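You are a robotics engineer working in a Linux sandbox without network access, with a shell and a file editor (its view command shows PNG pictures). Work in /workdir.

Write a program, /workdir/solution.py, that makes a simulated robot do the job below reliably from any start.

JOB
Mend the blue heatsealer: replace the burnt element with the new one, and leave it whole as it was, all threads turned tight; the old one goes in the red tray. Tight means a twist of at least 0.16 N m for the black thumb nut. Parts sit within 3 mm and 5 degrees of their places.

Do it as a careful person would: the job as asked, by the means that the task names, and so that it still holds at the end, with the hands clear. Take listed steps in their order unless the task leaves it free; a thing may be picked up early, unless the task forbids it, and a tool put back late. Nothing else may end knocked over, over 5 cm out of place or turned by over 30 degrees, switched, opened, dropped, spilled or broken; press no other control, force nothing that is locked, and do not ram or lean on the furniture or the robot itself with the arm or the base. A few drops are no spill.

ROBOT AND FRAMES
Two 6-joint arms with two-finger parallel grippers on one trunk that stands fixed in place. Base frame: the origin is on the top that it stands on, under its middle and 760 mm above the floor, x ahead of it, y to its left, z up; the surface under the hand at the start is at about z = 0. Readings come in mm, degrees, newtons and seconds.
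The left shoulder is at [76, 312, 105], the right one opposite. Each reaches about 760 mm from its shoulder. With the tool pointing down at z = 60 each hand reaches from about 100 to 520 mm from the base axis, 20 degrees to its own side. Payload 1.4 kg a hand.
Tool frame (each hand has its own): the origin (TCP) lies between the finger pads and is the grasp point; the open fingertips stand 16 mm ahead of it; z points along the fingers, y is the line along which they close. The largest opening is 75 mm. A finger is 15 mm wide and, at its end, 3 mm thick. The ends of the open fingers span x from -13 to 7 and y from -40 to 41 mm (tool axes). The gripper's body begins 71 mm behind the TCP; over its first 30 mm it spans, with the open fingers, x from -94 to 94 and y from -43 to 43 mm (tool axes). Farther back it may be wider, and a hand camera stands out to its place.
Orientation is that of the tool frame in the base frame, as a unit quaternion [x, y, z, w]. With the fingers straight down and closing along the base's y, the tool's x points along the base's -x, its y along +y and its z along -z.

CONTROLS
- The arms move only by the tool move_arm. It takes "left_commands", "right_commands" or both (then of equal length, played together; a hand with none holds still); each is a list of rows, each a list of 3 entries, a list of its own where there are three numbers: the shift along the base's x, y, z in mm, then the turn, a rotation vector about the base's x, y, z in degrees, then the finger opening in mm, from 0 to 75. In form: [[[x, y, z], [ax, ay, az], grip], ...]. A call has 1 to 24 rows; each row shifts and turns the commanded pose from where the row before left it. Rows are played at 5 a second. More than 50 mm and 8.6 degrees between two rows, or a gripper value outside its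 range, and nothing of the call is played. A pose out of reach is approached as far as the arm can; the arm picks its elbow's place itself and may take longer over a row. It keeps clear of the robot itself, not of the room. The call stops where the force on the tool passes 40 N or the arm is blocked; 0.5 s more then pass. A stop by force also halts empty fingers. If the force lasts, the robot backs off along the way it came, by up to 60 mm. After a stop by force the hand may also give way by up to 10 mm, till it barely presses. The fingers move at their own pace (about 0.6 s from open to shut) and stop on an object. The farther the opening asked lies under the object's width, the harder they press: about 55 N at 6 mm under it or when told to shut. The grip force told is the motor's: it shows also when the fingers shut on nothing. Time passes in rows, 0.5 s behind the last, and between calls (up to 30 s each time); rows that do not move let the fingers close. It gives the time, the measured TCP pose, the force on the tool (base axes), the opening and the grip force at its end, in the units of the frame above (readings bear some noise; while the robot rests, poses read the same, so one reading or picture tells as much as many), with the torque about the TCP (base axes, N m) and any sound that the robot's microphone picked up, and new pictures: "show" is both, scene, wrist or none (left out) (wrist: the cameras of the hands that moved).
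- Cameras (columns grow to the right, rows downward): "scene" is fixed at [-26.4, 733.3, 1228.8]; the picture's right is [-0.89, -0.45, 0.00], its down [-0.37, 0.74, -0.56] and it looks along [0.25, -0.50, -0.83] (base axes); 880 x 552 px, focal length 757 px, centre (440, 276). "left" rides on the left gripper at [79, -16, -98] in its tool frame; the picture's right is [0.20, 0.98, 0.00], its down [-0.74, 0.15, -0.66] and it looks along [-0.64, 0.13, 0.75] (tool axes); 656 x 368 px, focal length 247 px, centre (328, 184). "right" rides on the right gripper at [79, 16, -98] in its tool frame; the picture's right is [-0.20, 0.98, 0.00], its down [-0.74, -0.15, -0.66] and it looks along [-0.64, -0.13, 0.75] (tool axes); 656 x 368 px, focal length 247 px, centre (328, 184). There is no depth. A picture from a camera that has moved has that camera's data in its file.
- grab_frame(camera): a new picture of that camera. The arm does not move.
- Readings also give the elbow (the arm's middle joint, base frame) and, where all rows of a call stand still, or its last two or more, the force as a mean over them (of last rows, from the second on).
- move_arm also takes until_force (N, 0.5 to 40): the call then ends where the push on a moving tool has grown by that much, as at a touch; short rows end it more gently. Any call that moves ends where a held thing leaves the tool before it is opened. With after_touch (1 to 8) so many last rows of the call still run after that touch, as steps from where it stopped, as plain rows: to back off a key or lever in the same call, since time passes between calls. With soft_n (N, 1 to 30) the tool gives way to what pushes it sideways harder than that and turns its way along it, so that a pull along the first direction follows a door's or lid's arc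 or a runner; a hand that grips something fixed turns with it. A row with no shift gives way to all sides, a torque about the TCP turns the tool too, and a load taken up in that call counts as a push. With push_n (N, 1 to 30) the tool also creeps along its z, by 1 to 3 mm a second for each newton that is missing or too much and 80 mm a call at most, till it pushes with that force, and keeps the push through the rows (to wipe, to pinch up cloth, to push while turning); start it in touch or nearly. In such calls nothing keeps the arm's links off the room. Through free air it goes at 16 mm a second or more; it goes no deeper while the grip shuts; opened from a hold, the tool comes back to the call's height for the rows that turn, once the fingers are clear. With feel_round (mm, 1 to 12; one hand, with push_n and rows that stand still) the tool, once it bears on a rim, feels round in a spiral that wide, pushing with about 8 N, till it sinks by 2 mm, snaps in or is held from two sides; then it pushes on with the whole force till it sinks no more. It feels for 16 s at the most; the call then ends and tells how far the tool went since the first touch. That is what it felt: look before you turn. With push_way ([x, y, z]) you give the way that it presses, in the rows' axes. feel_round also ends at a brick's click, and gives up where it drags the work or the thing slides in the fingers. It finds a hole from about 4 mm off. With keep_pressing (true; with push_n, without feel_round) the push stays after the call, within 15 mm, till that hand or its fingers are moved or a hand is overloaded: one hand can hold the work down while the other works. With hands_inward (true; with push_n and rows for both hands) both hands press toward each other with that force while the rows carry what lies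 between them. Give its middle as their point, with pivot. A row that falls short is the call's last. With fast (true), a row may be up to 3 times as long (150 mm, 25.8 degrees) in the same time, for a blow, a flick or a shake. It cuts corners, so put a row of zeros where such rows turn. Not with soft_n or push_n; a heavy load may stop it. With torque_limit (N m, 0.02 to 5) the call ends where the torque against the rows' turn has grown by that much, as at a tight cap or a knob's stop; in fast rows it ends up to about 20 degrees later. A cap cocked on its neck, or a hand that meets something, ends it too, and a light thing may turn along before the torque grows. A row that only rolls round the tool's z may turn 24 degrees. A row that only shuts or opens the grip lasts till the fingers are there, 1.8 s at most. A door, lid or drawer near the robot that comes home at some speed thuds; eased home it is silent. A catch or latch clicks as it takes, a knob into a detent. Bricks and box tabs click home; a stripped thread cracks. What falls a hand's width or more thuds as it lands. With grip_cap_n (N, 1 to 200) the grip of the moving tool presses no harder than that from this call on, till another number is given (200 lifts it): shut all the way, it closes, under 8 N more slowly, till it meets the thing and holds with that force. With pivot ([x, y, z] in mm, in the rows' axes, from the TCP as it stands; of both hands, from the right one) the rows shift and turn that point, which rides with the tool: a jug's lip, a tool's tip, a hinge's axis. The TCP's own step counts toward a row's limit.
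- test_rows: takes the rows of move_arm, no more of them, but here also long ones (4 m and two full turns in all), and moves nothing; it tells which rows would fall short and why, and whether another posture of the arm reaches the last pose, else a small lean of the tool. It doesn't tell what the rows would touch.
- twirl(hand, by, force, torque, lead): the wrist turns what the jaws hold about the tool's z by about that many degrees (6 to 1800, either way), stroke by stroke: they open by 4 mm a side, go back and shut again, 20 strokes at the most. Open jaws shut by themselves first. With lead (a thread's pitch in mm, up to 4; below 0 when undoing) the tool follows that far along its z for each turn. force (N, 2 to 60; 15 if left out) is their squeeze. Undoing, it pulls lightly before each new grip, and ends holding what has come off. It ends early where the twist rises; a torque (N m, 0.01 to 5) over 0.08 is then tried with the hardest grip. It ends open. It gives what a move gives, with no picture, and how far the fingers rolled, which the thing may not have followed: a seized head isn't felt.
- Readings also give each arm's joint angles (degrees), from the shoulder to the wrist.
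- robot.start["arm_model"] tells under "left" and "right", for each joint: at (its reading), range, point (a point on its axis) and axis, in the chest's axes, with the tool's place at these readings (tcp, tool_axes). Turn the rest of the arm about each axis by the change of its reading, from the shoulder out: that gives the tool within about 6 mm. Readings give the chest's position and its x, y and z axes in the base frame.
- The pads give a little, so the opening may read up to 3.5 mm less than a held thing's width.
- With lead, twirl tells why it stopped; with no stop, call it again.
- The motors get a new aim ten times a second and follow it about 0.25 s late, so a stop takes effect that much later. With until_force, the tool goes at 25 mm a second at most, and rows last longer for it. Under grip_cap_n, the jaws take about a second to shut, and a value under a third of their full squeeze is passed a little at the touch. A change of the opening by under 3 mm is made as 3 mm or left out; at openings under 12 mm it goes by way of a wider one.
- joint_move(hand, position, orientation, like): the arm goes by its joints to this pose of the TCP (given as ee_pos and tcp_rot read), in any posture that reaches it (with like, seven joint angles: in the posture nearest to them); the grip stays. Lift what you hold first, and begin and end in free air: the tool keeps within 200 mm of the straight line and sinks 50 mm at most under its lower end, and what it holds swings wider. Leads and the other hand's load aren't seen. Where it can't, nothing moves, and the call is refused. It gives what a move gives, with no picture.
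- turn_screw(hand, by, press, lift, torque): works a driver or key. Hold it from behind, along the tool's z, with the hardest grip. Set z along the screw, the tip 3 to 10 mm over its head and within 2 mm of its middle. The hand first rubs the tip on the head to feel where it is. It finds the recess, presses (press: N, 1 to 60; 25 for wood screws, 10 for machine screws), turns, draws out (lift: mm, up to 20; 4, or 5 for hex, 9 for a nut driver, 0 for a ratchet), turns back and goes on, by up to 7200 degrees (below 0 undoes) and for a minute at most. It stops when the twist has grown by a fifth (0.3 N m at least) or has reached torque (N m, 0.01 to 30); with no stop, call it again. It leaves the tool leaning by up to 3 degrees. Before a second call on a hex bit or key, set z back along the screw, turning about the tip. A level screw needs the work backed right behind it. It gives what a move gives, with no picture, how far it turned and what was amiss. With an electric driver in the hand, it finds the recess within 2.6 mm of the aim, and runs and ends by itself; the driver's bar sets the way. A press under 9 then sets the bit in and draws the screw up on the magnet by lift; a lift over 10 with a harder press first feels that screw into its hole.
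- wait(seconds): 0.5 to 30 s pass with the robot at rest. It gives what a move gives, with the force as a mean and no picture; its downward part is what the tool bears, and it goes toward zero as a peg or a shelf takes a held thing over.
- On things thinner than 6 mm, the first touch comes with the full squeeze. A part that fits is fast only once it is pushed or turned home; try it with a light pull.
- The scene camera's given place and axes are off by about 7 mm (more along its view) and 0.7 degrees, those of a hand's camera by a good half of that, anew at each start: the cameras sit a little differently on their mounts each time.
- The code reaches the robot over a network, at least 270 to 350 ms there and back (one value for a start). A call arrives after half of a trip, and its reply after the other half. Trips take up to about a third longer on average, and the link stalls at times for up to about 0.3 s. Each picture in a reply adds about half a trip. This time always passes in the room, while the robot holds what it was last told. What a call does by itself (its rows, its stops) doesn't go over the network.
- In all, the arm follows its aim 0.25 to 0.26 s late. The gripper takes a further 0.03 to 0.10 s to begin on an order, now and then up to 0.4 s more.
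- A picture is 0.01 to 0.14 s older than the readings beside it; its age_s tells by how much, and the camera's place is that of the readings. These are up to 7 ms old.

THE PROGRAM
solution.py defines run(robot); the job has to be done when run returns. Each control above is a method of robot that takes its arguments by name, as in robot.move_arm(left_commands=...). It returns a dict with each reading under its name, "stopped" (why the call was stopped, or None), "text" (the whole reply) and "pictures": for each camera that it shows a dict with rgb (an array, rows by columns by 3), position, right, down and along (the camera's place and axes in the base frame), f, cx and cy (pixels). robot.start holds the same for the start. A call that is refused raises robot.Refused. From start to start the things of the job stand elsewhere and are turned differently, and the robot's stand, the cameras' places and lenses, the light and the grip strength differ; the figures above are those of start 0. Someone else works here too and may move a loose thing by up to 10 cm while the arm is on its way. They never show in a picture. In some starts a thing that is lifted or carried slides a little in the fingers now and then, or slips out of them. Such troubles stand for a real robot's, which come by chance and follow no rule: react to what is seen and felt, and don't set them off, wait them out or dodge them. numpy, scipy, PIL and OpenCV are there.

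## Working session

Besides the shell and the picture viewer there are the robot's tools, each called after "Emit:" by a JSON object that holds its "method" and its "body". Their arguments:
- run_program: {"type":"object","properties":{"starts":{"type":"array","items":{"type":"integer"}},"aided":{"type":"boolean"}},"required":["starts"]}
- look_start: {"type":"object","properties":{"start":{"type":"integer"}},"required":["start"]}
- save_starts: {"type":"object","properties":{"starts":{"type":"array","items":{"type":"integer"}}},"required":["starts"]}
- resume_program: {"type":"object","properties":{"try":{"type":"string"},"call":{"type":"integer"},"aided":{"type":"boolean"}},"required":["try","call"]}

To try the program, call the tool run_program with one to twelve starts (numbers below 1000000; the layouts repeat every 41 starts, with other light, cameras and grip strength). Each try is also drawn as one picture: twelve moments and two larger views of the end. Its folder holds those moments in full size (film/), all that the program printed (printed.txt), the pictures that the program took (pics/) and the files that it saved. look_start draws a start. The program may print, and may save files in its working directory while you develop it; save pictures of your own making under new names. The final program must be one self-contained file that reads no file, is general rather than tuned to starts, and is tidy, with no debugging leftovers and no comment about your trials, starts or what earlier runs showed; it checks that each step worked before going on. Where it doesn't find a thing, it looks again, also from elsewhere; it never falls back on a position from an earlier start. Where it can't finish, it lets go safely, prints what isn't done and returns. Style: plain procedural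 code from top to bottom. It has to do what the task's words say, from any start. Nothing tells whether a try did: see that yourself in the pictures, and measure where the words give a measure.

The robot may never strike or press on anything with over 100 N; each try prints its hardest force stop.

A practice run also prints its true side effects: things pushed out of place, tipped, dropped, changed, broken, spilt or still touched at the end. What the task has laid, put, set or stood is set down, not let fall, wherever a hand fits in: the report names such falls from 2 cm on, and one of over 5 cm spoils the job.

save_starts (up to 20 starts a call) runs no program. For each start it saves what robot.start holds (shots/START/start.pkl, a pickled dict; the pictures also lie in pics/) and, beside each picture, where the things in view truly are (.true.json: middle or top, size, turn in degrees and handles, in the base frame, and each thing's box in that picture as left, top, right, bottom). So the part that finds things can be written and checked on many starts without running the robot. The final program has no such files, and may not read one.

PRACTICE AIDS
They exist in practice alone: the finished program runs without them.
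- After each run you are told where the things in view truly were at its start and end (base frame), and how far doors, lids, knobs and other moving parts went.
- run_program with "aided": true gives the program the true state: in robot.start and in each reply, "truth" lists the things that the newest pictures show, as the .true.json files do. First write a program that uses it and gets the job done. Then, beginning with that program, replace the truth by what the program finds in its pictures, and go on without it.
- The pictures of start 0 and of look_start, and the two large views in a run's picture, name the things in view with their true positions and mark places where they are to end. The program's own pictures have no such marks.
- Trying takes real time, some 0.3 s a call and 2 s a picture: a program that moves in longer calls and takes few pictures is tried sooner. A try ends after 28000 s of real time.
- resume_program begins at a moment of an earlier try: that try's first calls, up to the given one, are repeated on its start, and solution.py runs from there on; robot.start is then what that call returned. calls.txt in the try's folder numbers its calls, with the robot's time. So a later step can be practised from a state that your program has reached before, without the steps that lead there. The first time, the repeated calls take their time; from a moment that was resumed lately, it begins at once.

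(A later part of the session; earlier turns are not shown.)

```bash
cd /workdir && ls && wc -l src/*.py dev.py main.py && cat src/a_geom.py src/b_model.py
```

```text
V.pkl
armfit.py
armfit2.py
ba0.py
ba1.py
ba2.pkl
ba2.py
base0.py
build.sh
dev.py
e1.py
e2.py
e3.py
e4.py
ed.py
el.pkl
eng0.py
exp1.py
exp2.py
fing.pkl
fingers_fit.py
geo0.py
kin.py
lib.py
main.py
mont.py
o0
o1
obs.pkl
pics
runs
shots
solution.py
src
src_old1
start0
t1.py
t10.py
t11.py
t12.py
t13.py
t2.py
t3.py
t4.py
t5.py
t6.py
t7.py
t8.py
t9.py
tt.py
v
vd.py
vl.py
vz.py
zoom.py
   83 src/a_geom.py
  143 src/b_model.py
  232 src/c_vision.py
  102 src/c_z_search.py
  229 src/d_arm.py
  164 src/e_plan.py
  193 src/e_see.py
  261 src/f_handle.py
  129 src/g_nut.py
  176 src/h_job.py
   81 dev.py
    1 main.py
 1794 total
"""Mend the blue heatsealer: swap its burnt element for the new one.

The hand cameras are matched against edge models of the sealer and its parts. That gives the
parts' poses and, from the sealer, the gap between each arm's readings and its true pose.
Lengths are in mm and angles in degrees. A pose is a 4 x 4 matrix in the base frame. A twist is
a shift and a rotation vector about a given point.
"""
from itertools import product

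import cv2
import numpy as np
from scipy.spatial.distance import cdist
from scipy.spatial.transform import Rotation

EX, EY, EZ = np.eye(3)
ORIGIN = np.zeros(3)


class Trouble(Exception):
    """A step did not work."""


# ---------------------------------------------------------------- geometry

def rot(vector):
    return cv2.Rodrigues(np.radians(np.asarray(vector, float)))[0]


def rotvec(R):
    return Rotation.from_matrix(R).as_rotvec(degrees=True)


def pose(place=ORIGIN, R=np.eye(3)):
    T = np.eye(4)
    T[:3, :3], T[:3, 3] = R, place
    return T


def flat(x, y, z=0.0, yaw=0.0):
    return pose((x, y, z), rot(EZ * yaw))


def inv(T):
    return pose(-T[:3, :3].T @ T[:3, 3], T[:3, :3].T)


def apply(T, points):
    return np.asarray(points) @ T[:3, :3].T + T[:3, 3]


def unit(v):
    return v / np.maximum(np.linalg.norm(v, axis=-1, keepdims=True), 1e-9)


def twist(x, centre):
    R = rot(x[3:])
    return pose(centre + x[:3] - R @ centre, R)


def gap(A, B):
    """The twist about B's origin that takes pose B to pose A."""
    return np.r_[A[:3, 3] - B[:3, 3], rotvec(A[:3, :3] @ B[:3, :3].T)]


def raised(T, height):
    return pose(EZ * height) @ T


def level(T):
    return flat(*T[:3, 3], yaw_of(T))


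def yaw_of(T):
    return np.degrees(np.arctan2(T[1, 0], T[0, 0]))


def tilt_of(T):
    return np.degrees(np.arccos(np.clip(T[2, 2], -1, 1)))


def wrap(angle, period=360.0):
    return (angle + period / 2) % period - period / 2

# ---------------------------------------------------------------- shapes
# An edge sample is a row: point, tangent, the normals of its two faces, radius of its rounding.
# A solid hides edges: a box or an upright cylinder, given by its lowest and highest corner.
# Marks are points of a known tint. A part's origin is in the middle of its underside.

def line(a, b, n1, n2, radius=0.0, step=4.0):
    a, b = np.array(a, float), np.array(b, float)
    count = max(3, int(np.linalg.norm(b - a) / step))
    along = (np.arange(count)[:, None] + 0.5) / count
    return np.c_[a + (b - a) * along, np.tile(np.r_[unit(b - a), n1, n2, radius], (count, 1))]


def ring(centre, radius, count, facing=EZ, outward=1):
    angle = np.arange(count) * 2 * np.pi / count
    out = np.c_[np.cos(angle), np.sin(angle), 0 * angle]
    return np.c_[centre + radius * out, np.cross(EZ, out), np.tile(facing, (count, 1)), outward * out, 0 * angle]


def rectangle(x, y, z, facing=EZ, outward=1):
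    return np.concatenate([np.r_[line((-x, s * y, z), (x, s * y, z), facing, outward * s * EY),
                                 line((s * x, -y, z), (s * x, y, z), facing, outward * s * EX, step=1.5)]
                           for s in (-1, 1)])


def shaft(x, radius, low, high):
    return np.concatenate([line((x, 0, low), (x, 0, high), a * EX, b * EY, radius, 1.5)
                           for a in (-1, 1) for b in (-1, 1)])


def grid(xs, ys, zs):
    return np.stack(np.meshgrid(xs, ys, zs), -1).reshape(-1, 3).astype(float)


def box(x, y, low, high, x0=0.0, y0=0.0):
    return "box", np.array([x0 - x, y0 - y, low]), np.array([x0 + x, y0 + y, high])


def cylinder(radius, low, high, x0=0.0):
    return ("cylinder",) + box(radius, radius, low, high, x0)[1:]


def shape(edges, solids, marks):
    low, high = np.min([s[1] for s in solids], 0), np.max([s[2] for s in solids], 0)
    return {"edges": np.concatenate(edges), "solids": solids, "marks": marks, "low": low, "high": high,
            "skin": grid(*[np.linspace(a, b, 2 + int((b - a) / 14)) for a, b in zip(low, high)])}


STUD_X, PIN_X, DECK, TRAY_FLOOR, REST_TOP = 114.0, 90.0, 60.0, 4.0, 14.0


def body_shape():
    """x runs toward the hinge and y toward the label; the origin is on the table under the element."""
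    r = 5.6
    x0, x1, y, low, high = -132.9 + r, 195.5 - r, 40.1 - r, 4.4 + r, DECK - r
    edges = [line((x0, -y, high), (x0, y, high), EZ, -EX, r, 3), line((x0, -y, low), (x0, y, low), -EZ, -EX, r),
             line((x1, -y, low), (x1, y, low), -EZ, EX, r)]
    solids = [box(162, 38.3, 6, 58.3, 31), box(158, 34.5, 50, DECK, 31), box(20, 30, DECK, 100, 172)]
    for s in (-1, 1):
        stud, pin = s * STUD_X, s * PIN_X
        edges += [line((x0, s * y, high), (140, s * y, high), EZ, s * EY, r),
                  line((x0, s * y, low), (x1, s * y, low), -EZ, s * EY, r, 8),
                  line((x0, s * y, low), (x0, s * y, high), -EX, s * EY, r, 3),
                  line((x1, s * y, low), (x1, s * y, high), EX, s * EY, r, 5),
                  ring((stud, 0, 62), 7, 20), shaft(stud, 2.45, 65, 75.5), ring((stud, 0, 77.5), 1.5, 8),
                  shaft(pin, 1.9, 60.5, 69.5)]
        solids.append(cylinder(2.3, DECK, 77.5, stud))
    label, socket, dial = pose((44.1, 40.3, 30.8), rot(-90 * EX)), pose((-133.1, 0, 27.3), rot(-90 * EY)), \
        pose((-78, 40, 30.8), rot(-90 * EX))
    for T, rows in ((label, rectangle(47.2, 15.4, 0)), (socket, rectangle(9.9, 13.4, 0)),
                    (dial, np.r_[ring((0, 0, 11.5), 11, 20), shaft(0, 11, 3, 10)])):
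        if T is not dial:
            rows[:, 9:12] = EZ
        edges.append(np.c_[apply(T, rows[:, :3]), (rows[:, 3:12].reshape(-1, 3) @ T[:3, :3].T).reshape(-1, 9), rows[:, 12]])
    return shape(edges, solids, {"blue": np.r_[grid(range(-125, 151, 25), (-33, 33), [DECK]), grid([-132], (-28, 28), (15, 45))]})


def frame_shape():
    edges, solids = [rectangle(100, 10.1, 3, outward=-1)], []
    for s in (-1, 1):
        edges += [line((s * 127, -24, 3), (s * 127, 24, 3), EZ, s * EX, step=2.5),
                  line((-70, s * 24, 11.7), (70, s * 24, 11.7), EZ, s * EY),
                  line((-70, s * 21.9, 11.7), (70, s * 21.9, 11.7), EZ, -s * EY, step=8),
                  ring((s * STUD_X, 0, 3), 3.1, 12, outward=-1)]
        for e in (-1, 1):
            edges += [line((e * 70, s * 24, 3), (e * 127, s * 24, 3), EZ, s * EY),
                      line((e * 69.7, s * 24, 3), (e * 69.7, s * 24, 11.7), e * EX, s * EY, step=2)]
        solids += [box(70, 1.1, 0, 11.7, 0, s * 22.9), box(127, 6.95, 0, 3, 0, s * 17.05),
                   box(13.5, 24, 0, 3, s * 113.5)]
    return shape(edges, solids, {"plain": grid(range(-120, 121, 30), (-16, 16), [3])})


def cover_shape():
    edges = [rectangle(84, 8.6, 10)]
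    for s in (-1, 1):
        edges += [line((-84, s * 19.9, 2), (84, s * 19.9, 2), EZ, s * EY)]
        edges += [line((e * 84, s * 8.6, 2), (e * 84, s * 19.9, 2), EZ, e * EX, step=2) for e in (-1, 1)]
    return shape(edges, [box(84, 8.6, 0, 10), box(84, 19.9, 0, 2)], {"warm": grid(range(-78, 79, 26), (-14, 0, 14), [2])})


def element_shape(marks):
    edges = [rectangle(97.8, 5.9, 7.4), rectangle(97.8, 5.9, 0, -EZ)]
    for s in (-1, 1):
        edges += [ring((s * PIN_X, 0, 7.4), 2.75, 12, outward=-1), ring((s * PIN_X, 0, 0), 2.75, 12, -EZ, -1),
                  line((s * 82.3, -5.9, 7.4), (s * 82.3, 5.9, 7.4), EZ, EZ, step=2),
                  line((-80, s * 2, 7.7), (80, s * 2, 7.7), EZ, EZ, step=8)]
        edges += [line((s * 97.8, e * 5.9, 0), (s * 97.8, e * 5.9, 7.4), s * EX, e * EY, step=2) for e in (-1, 1)]
    return shape(edges, [box(97.8, 5.9, 0, 7.4)], dict(marks, warm=grid((-95, -85, 85, 95), (-3, 3), [7.4])))


def nut_shape():
    edges = [ring((0, 0, 16), 12.25, 32), ring((0, 0, 5.3), 12.25, 32, -EZ), shaft(0, 12.4, 6, 15),
             ring((0, 0, 16), 2.55, 12, outward=-1), ring((0, 0, 0), 2.55, 12, -EZ, -1)]
    return shape(edges, [cylinder(12.25, 5.3, 16), cylinder(7.5, 0, 5.3)], {"plain": grid((-6, 0, 6), (-6, 0, 6), [11])})


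def tray_shape():
    solids = [box(123, 40.5, 1, TRAY_FLOOR)]
    for s in (-1, 1):
        solids += [box(124, 1, 3, 21, 0, s * 40.5), box(1, 41.5, 3, 21, s * 123)]
    return shape([rectangle(124, 41.5, 21)], solids, {"red": grid(range(-115, 116, 23), (-34, 34), [20])})


TRAY_HULL = np.r_[grid((-125, 125), (-35, 35), (3, 21)), grid((-118, 118), (-42.5, 42.5), (3, 21))]
RIBBON = grid(range(-70, 71, 20), [0], [7.4])
SHAPES = {"sealer": body_shape(), "tray": tray_shape(), "cover": cover_shape(), "frame": frame_shape(),
          "burnt element": element_shape({"dark": RIBBON}), "new element": element_shape({"pale": RIBBON + 3.8 * EY}),
          "end nut": nut_shape(), "hinge nut": nut_shape()}
SEATS = {"burnt element": flat(0, 0, DECK), "new element": flat(0, 0, DECK), "cover": flat(0, 0, DECK),
         "frame": flat(0, 0, DECK + 2), "end nut": flat(-STUD_X, 0, DECK + 5), "hinge nut": flat(STUD_X, 0, DECK + 5)}
NUTS = ("end nut", "hinge nut")
# Where a part is gripped: its width there, and the grasp point's height and place along it.
GRIPS = {"frame": (48, 18.5, -50), "cover": (17, 20, -45), "burnt element": (12, 18.3, -45),
         "new element": (12, 18.3, -45), "end nut": (24.5, 23.5, 0), "hinge nut": (24.5, 23.5, 0)}

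# The outlines of the right hand's shut fingers as its camera sees them, and that camera's mount,
# in the tool frame. The left hand is the mirror image.
FINGERS = (np.array([[4.71, -25.37, -64.17], [6.81, -23.08, -49.73], [6.56, -7.8, -12.49], [6.37, -3.14, 14.93],
                     [5.56, -0.56, 14.81], [-6.05, -0.04, 13.17], [-48.35, -2.47, -34.11]]),
           np.array([[-57.63, 2.34, -45.32], [-9.05, -0.79, 9.75], [4.55, -0.19, 16.2], [6.26, 2.29, 15.25],
                     [6.35, 7.22, -12.55], [6.31, 24.94, -54.71], [6.17, 24.97, -62.33], [-41.98, 24.05, -63.06]]))
MOUNT = pose((78.62, 16.3, -98.21), rot((-29.499, -36.235, 96.816)))
```

```bash
cd /workdir && cat src/c_vision.py src/c_z_search.py
```

```text
# ---------------------------------------------------------------- edge matching

GAMMA = 2.2


def project(view, points):
    local = (points - view["pose"][:3, 3]) @ view["pose"][:3, :3]
    return local[..., :2] / np.maximum(local[..., 2:], 1.0) * view["f"] + view["centre"]


def softness(rgb):
    """The variance of the camera's blur, from how much some more blur flattens the strongest edges."""
    grey = rgb.astype(np.float32).mean(2)
    sharp, soft = [np.hypot(*np.gradient(image)) for image in (grey, cv2.GaussianBlur(grey, (0, 0), 1.5))]
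    edges = (soft >= np.percentile(soft, 96)) & (sharp >= 0.9 * cv2.dilate(sharp, np.ones((3, 3))))
    return 1.5 ** 2 / max(float(np.median(sharp[edges] / (soft[edges] + 1e-6))) ** 2 - 1, 1.7)


def make_view(picture, camera_pose):
    """A picture with its blur evened out in linear light, and its shadows lifted."""
    rgb = picture["rgb"]
    fine, coarse = [cv2.GaussianBlur((rgb.astype(np.float32) + 8) ** GAMMA, (0, 0), size) for size in (0.6, 1.2)]
    light = np.maximum(fine + 2 * max(softness(rgb) - 0.36, 0) * (fine - coarse), fine / 3)
    return {"rgb": rgb, "image": 16 * light ** (0.5 / GAMMA), "pose": camera_pose, "f": picture["f"],
            "centre": np.array([picture["cx"], picture["cy"]]) - 0.5,
            "mask": np.zeros(rgb.shape[:2], bool), "maps": {}}


def edge_maps(view, blur):
    """Edge strength in eight directions, spread by blur pixels."""
    maps = view["maps"]
    if not maps:
        image = cv2.GaussianBlur(view["image"], (0, 0), 0.8)
        gx, gy = cv2.Sobel(image, -1, 1, 0) / 8, cv2.Sobel(image, -1, 0, 1) / 8
        xx, xy, yy = (gx * gx).sum(2), (gx * gy).sum(2), (gy * gy).sum(2)
        strength, angle = (xx + yy) / (xx + yy + 36) * ~view["mask"], 0.5 * np.arctan2(2 * xy, xx - yy)
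        maps[0] = [(strength * np.cos(angle - k * np.pi / 8) ** 8).astype(np.float32) for k in range(8)]
    if blur not in maps:
        maps[blur] = np.stack([cv2.GaussianBlur(m, (0, 0), blur) for m in maps[0]]) * np.sqrt(1 + blur ** 2 / 2)
    return maps[blur]


def outline(edges, T, eye):
    """The points and tangents of the edges of a shape at pose T, and which of them face the eye."""
    points, radius = apply(T, edges[:, :3]), edges[:, 12]
    tangents, n1, n2 = [edges[:, i:i + 3] @ T[:3, :3].T for i in (3, 6, 9)]
    sight = unit(eye - points)
    side = unit(np.cross(tangents, sight))
    side *= np.sign((side * (n1 + n2)).sum(1))[:, None]
    points = points + radius[:, None] * unit(side + sight * (radius / np.linalg.norm(eye - points, axis=1))[:, None])
    a, b = (n1 * unit(eye - points)).sum(1), (n2 * unit(eye - points)).sum(1)
    return points, tangents, np.where(radius > 0, a * b < 0, np.maximum(a, b) > 0.2)


def hidden(points, eye, items):
    behind = np.zeros(len(points), bool)
    for form, T in items:
        start = apply(inv(T), eye)
        ray = apply(inv(T), points) - start + 1e-9
        length = np.linalg.norm(ray, axis=1)
        for kind, low, high in form["solids"]:
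            a, b = (low - start) / ray, (high - start) / ray
            enter, leave = np.minimum(a, b).max(1), np.maximum(a, b).min(1)
            if kind == "cylinder":
                off, square = start[:2] - (low + high)[:2] / 2, (ray[:, :2] ** 2).sum(1)
                middle = -ray[:, :2] @ off / square
                half = np.sqrt(np.maximum(middle ** 2 - (off @ off - (high[0] - low[0]) ** 2 / 4) / square, 0))
                enter, leave = np.maximum(enter, middle - half), np.minimum(leave, middle + half)
            behind |= (np.minimum(leave, 1) - np.maximum(enter, 0)) * length > 0.5
    return behind


def in_picture(view, points):
    u = project(view, points)
    height, width = view["mask"].shape
    inside = (u > 3).all(-1) & (u < (width - 4, height - 4)).all(-1)
    inside &= (points - view["pose"][:3, 3]) @ view["pose"][:3, 2] > 15
    inside[inside] = ~view["mask"][u[inside][:, 1].astype(int), u[inside][:, 0].astype(int)]
    return inside


def fair_shares(slants):
    """Weights by which the few edges across a long thing count as much as the many along it."""
    lengthwise = np.abs(slants) > 0.95
    shares = 1 / np.maximum(np.where(lengthwise, lengthwise.sum(), (~lengthwise).sum()), 20)
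    return shares / shares.sum()


def visible_edges(view, items, others=()):
    """Points of the items' edges that the view should show, their normals in the picture and their weights."""
    eye = view["pose"][:3, 3]
    points, tangents, seen = map(np.concatenate, zip(*[outline(form["edges"], T, eye) for form, T in items]))
    seen &= in_picture(view, points)
    seen[seen] = ~hidden(points[seen], eye, list(items) + list(others))
    apart = np.unique(project(view, points[seen]) // 2 @ (1, 1000), return_index=True)[1]
    points, tangents = points[seen][apart], tangents[seen][apart]
    along = unit(project(view, points + 0.1 * tangents) - project(view, points))
    return points, np.c_[along[:, 1], -along[:, 0]], fair_shares(tangents @ items[0][1][:3, 0])


def pixel_rates(view, points, centre):
    """How the points move in the picture under a twist about centre."""
    R = view["pose"][:3, :3]
    local = (points - view["pose"][:3, 3]) @ R
    rates = np.zeros((len(points), 2, 3))
    rates[:, 0, 0] = rates[:, 1, 1] = 1 / local[:, 2]
    rates[:, :, 2] = -local[:, :2] / local[:, 2:] ** 2
    rates = view["f"] * rates @ R.T
    return np.concatenate([rates, np.radians(np.cross((points - centre)[:, None], rates))], 2)


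def rough_twist(view, points, normals, shares, centre, spread, rng):
    """Random search, from blurred to sharp, for the twist that lays the edges on the picture's."""
    way = np.round(np.arctan2(normals[:, 1], normals[:, 0]) * 8 / np.pi).astype(int) % 8
    u, rates = project(view, points).astype(np.float32), pixel_rates(view, points, centre).astype(np.float32)
    height, width = view["mask"].shape
    reach = np.sqrt(((rates * spread) ** 2).sum((1, 2)).mean())
    stiffness = np.einsum("nij,nik->jk", rates, rates) / len(points)
    trials = np.r_[np.zeros((1, 6)), rng.normal(size=(3000, 6)) * spread]
    for blur in np.repeat([b for b in (8, 5, 3, 2, 1.2, 0.8) if b <= max(reach / 3, 0.8)], 2):
        at = u + 0.5 + np.einsum("nij,mj->mni", rates, trials.astype(np.float32), optimize=True)
        x, y = np.clip(at[..., 0], 0, width - 1).astype(int), np.clip(at[..., 1], 0, height - 1).astype(int)
        score = edge_maps(view, blur)[way, y, x] @ (shares / shares.sum()) - 0.004 * ((trials / spread) ** 2).sum(1)
        best = trials[np.argsort(-score)[:60]]
        scatter = np.linalg.inv(stiffness / (blur / 2) ** 2 + np.diag(1 / (0.4 * spread) ** 2))
        trials = np.r_[best, np.repeat(best, 24, 0) + rng.multivariate_normal(np.zeros(6), scatter, 60 * 24)]
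    return best[0]


def profiles(image, u, normals, reach):
    """Differences across the edge, in linear light, at half-pixel steps along each normal."""
    steps = np.arange(-reach - 1, reach + 1.01, 0.5)
    along, total = np.c_[-normals[:, 1], normals[:, 0]], 0
    for k in (-1, 0, 1):
        at = (u[:, None] + steps[:, None] * normals[:, None] + k * along[:, None]).astype(np.float32)
        total = total + cv2.remap(image, at[..., 0], at[..., 1], cv2.INTER_LINEAR, borderMode=cv2.BORDER_REPLICATE)
    mean = total.mean(1, keepdims=True)
    light = (total / mean) ** (2 * GAMMA) * mean / (6 * GAMMA)
    return light[:, 2:] - light[:, :-2], steps[2:-2]


def nearest_peaks(slopes, steps):
    """Offset and weight of the strong, near peak in each profile."""
    a, b, c = slopes[:, :-2], slopes[:, 1:-1], slopes[:, 2:]
    peak = (b >= a) & (b > c) & (b > 4)
    pick = np.arange(len(b)), (peak * np.sqrt(np.abs(b)) * np.exp(-1.4 * (steps / steps[-1]) ** 2)).argmax(1)
    a, b, c = a[pick], b[pick], c[pick]
    offsets = steps[pick[1]] + 0.25 * np.clip((a - c) / np.minimum(a - 2 * b + c, -1e-6), -1, 1)
    return offsets, peak[pick] * b * b / (b * b + 100)


def robust_step(rates, offsets, weights, x, spread, reach):
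    step = np.zeros(len(x))
    for _ in range(4):
        weighted = rates.T * weights / (1 + ((offsets - rates @ step) / (0.22 * reach)) ** 2) ** 2
        information = weighted @ rates + np.diag(1 / spread ** 2)
        step = np.linalg.solve(information, weighted @ offsets - x / spread ** 2)
    matched = (np.abs(offsets - rates @ step) < 1) & (weights > 0.2)
    return step, np.linalg.inv(information), matched


def fit(view, items, centre, spread, others=(), tries=1):
    """Move the items as one body, by about spread at most, so that their edges match the view.

    Gives the move, its twist and covariance, and the share and count of the edge points matched.
    """
    spread, rng = np.array(spread, float), np.random.default_rng(0)
    best = {"move": np.eye(4), "twist": np.zeros(6), "cov": np.diag(spread ** 2), "share": 0.0, "count": 0, "score": -9}
    for attempt in range(tries + 1):
        x = np.zeros(6)
        for stage in ("wide", "narrow")[:2 * (attempt > 0)] + (4, 3, 3, 2, 2, 2):
            points, normals, shares = visible_edges(view, [(form, twist(x, centre) @ T) for form, T in items], others)
            if len(points) < 12:
                break
            if isinstance(stage, str):
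                some = rng.permutation(len(points))[:300]
                x = x + rough_twist(view, points[some], normals[some], shares[some], centre + x[:3],
                                    spread if stage == "wide" else spread / 3, rng)
                continue
            slopes, steps = profiles(view["image"], project(view, points), normals, stage)
            offsets, weights = nearest_peaks(np.linalg.norm(slopes, axis=2), steps)
            rates = np.einsum("ni,nij->nj", normals, pixel_rates(view, points, centre + x[:3]))
            step, cov, matched = robust_step(rates, offsets, weights, x, spread, stage)
            x = x + step
        else:
            score = (matched * np.sqrt(weights)) @ shares - 0.003 * ((x / spread) ** 2).sum()
            if score > best["score"]:
                best = {"move": twist(x, centre), "twist": x, "cov": cov, "share": matched @ shares,
                        "count": int(matched.sum()), "score": score}
    return best


def mount_pose(hand, error):
    T = MOUNT @ twist(error, ORIGIN)
    return T if hand == "right" else np.diag([1.0, -1, 1, 1]) @ T @ np.diag([-1.0, 1, 1, 1])


def finger_mask(hand, view, mount, opening):
    half = opening / 2
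    parts = (np.r_[FINGERS[0], [[-60, 0, -66], [6, -26, -72]]] - EY * half, np.r_[FINGERS[1], [[-60, 0, -66]]] + EY * half,
             np.array([[-50, -70, -62], [-50, 70, -62], [20, 70, -95], [20, -70, -95]]),
             np.array([[-10, -27, -62], [-10, 45, -62], [10, 45, -80], [10, -27, -80]]) - EY * half)
    mask = np.zeros(view["mask"].shape, np.uint8)
    for corners in parts:
        u = project(dict(view, pose=mount), corners * (1, 1 if hand == "right" else -1, 1))
        cv2.fillPoly(mask, [np.round(u).astype(np.int32)], 1)
    return cv2.dilate(mask, np.ones((7, 7), np.uint8)) > 0


def fit_mount(hand, picture, opening):
    """Find how the camera sits on the hand from the outline of the dark fingers."""
    view = make_view(picture, MOUNT)
    light = view["image"].max(2)
    light = light if hand == "right" else light[:, ::-1].copy()
    rows = np.concatenate([line(a, b, EZ, EZ, step=2) for finger, s in zip(FINGERS, (-1, 1))
                           for a, b in zip(finger[:-1] + s * EY * opening / 2, finger[1:] + s * EY * opening / 2)])
    rows = rows[project(view, rows[:, :3])[:, 1] < 295]
    spread, error = np.array([2.3, 2.3, 4.6, 0.25, 0.25, 0.25]), np.zeros(6)

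    def pixels(x, shift=0.0):
        return project(dict(view, pose=mount_pose("right", x)), rows[:, :3] + shift * rows[:, 3:6])

    for reach in (30, 24, 16, 10, 6, 4, 3, 2, 2):
        u = pixels(error)
        normals = unit(pixels(error, 0.1) - u)[:, ::-1] * (1, -1)
        offsets, weights = nearest_peaks(*profiles(light, u, normals, reach))
        rates = np.stack([((pixels(error + 0.01 * e) - u) * normals).sum(1) / 0.01 for e in np.eye(6)], 1)
        step, _, matched = robust_step(rates, offsets, weights, error, 2 * spread, reach * (1 + (reach > 5)))
        error = error + step
    return mount_pose(hand, error), matched.mean()

def fit_part(view, name, T, spread, others=(), centre=ORIGIN, tries=1):
    """Match a part near pose T; spread and centre are in its own axes."""
    local = dict(view, pose=inv(T) @ view["pose"])
    found = fit(local, [(SHAPES[name], np.eye(4))], np.array(centre, float), spread,
                [(form, inv(T) @ at) for form, at in others], tries)
    return dict(found, pose=T @ found["move"])


# ---------------------------------------------------------------- searching a picture

def tint_maps(view):
    """How well each pixel has each tint, from -1 to 1, and 0 where the picture tells nothing."""
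    maps = view["maps"]
    if "tints" not in maps:
        colour = cv2.GaussianBlur(view["rgb"].astype(np.float32) + 10, (0, 0), 0.7)
        colour /= np.median((colour / colour.mean(2, keepdims=True))[::4, ::4].reshape(-1, 3), 0)
        r, g, b = colour.transpose(2, 0, 1)
        light = colour.mean(2) / np.median(colour.mean(2)[:len(r) * 3 // 5])
        cold = (b - r) / np.maximum(r, b)
        tints = {"blue": (cold - 0.17) / 0.12, "red": np.minimum((r - g) / r - 0.33, 0.2 - (g - b) / r) / 0.08,
                 "warm": np.minimum(-cold - 0.2, (g - b) / r - 0.1) / 0.08, "plain": (0.2 - np.abs(cold)) / 0.08,
                 "dark": (0.85 - light) / 0.2, "pale": np.minimum((light - 0.85) / 0.2, (0.2 - np.abs(cold)) / 0.08)}
        maps["tints"] = {tint: np.clip(value, -1, 1) * usable_pixels(view) for tint, value in tints.items()}
    return maps["tints"]


def usable_pixels(view):
    return np.pad(~view["mask"][2:-2, 2:-2], 2)


def pixels_of(view, local):
    height, width = view["mask"].shape
    u = local[..., :2] / np.maximum(local[..., 2:], 1) * view["f"] + view["centre"] + 0.5
    return np.clip(u[..., 1], 0, height - 1).astype(int), np.clip(u[..., 0], 0, width - 1).astype(int)


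def tint_scores(view, form, guesses):
    seen_from = inv(view["pose"]) @ guesses
    turn, place = seen_from[:, :3, :3].transpose(0, 2, 1), seen_from[:, None, :3, 3]
    return np.mean([tint_maps(view)[tint][pixels_of(view, points @ turn + place)].mean(1)
                    for tint, points in form["marks"].items()], 0)


def edge_scores(view, edges, guesses, blur):
    seen_from = (inv(view["pose"]) @ guesses).astype(np.float32)
    turn, place = seen_from[:, :3, :3].transpose(0, 2, 1), seen_from[:, None, :3, 3]
    rounded = edges[:, :3] + edges[:, 12:] * unit(edges[:, 6:9] + edges[:, 9:12])
    points, tangents, n1, n2 = [v.astype(np.float32) @ turn for v in (rounded, edges[:, 3:6], edges[:, 6:9], edges[:, 9:12])]
    points += place
    a, b = (n1 * points).sum(2), (n2 * points).sum(2)
    facing = np.where(edges[:, 12] > 0, a * b < 0, np.minimum(a, b) < 0)
    along = tangents[..., :2] * points[..., 2:] - points[..., :2] * tangents[..., 2:]
    way = np.round(np.arctan2(-along[..., 0], along[..., 1]) * 8 / np.pi).astype(int) % 8
    rows, columns = pixels_of(view, points)
    strength = (np.minimum(edge_maps(view, blur)[way, rows, columns], 0.7) - 0.2) * usable_pixels(view)[rows, columns]
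    return (strength * facing).sum(1) / np.maximum(facing.sum(1), 1)


def search(view, form, guesses, slack):
    """The few poses that suit the picture best, climbing from the guesses; slack is a twist's size."""
    if len(guesses) < 200:
        return []
    rng = np.random.default_rng(0)
    edges = form["edges"][~hidden(form["edges"][:, :3] + 0.6 * EZ, 2000 * EZ, form.get("covers", ()))]
    shares = fair_shares(edges[:, 3])
    edges = edges[rng.choice(len(edges), min(len(edges), 110), replace=False, p=shares)]
    grain = np.median(np.linalg.norm(guesses[:, :3, 3] - view["pose"][:3, 3], axis=1)) / view["f"]
    coarse = min((form["high"] - form["low"])[:2].mean() / grain / 6, 6)

    def scores(poses, blur):
        return edge_scores(view, edges, poses, blur) + 0.15 * tint_scores(view, form, poses)

    blurs = [blur for blur in (5, 3, 2, 1.2) if blur <= max(coarse, 1.2)]
    best = guesses[np.argsort(-scores(guesses, blurs[0]))[:160]]
    for blur in np.repeat(blurs, 3):
        steps = rng.normal(size=(len(best), 16, 6)) * slack * blur * grain * rng.random((len(best), 16, 1))
        steps[:, 0] = 0
        moves = np.tile(np.eye(4), (len(best), 16, 1, 1))
        moves[..., :3, 3] = steps[..., :3]
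        moves[..., :3, :3] = Rotation.from_rotvec(steps[..., 3:].reshape(-1, 3), degrees=True).as_matrix().reshape(-1, 16, 3, 3)
        trials = best[:, None] @ moves
        score = scores(trials.reshape(-1, 4, 4), blur).reshape(-1, 16)
        best = trials[np.arange(len(best)), score.argmax(1)][np.argsort(-score.max(1))]
    few = []
    for T in best:
        if len(few) < 6 and all(np.linalg.norm(gap(T, other) * (1, 1, 1, 0.3, 0.3, 0.3)) > 12 for other in few):
            few.append(T)
    return few


def scatter(view, near, reach, heights, yaws=(0, 360)):
    """Level poses at the given heights, spread over the part of a disc that the view shows."""
    rng = np.random.default_rng(0)
    radius, angle = reach * np.sqrt(rng.random(200000)), rng.uniform(0, 2 * np.pi, 200000)
    places = np.c_[near[0] + radius * np.cos(angle), near[1] + radius * np.sin(angle), rng.choice(heights, 200000)]
    places = places[in_picture(dict(view, mask=view["mask"] & False), places)][:40000]
    guesses = np.tile(np.eye(4), (len(places), 1, 1))
    guesses[:, :3, :3] = Rotation.from_rotvec(np.outer(rng.uniform(*yaws, len(places)), EZ), degrees=True).as_matrix()
    guesses[:, :3, 3] = places
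    return guesses
```

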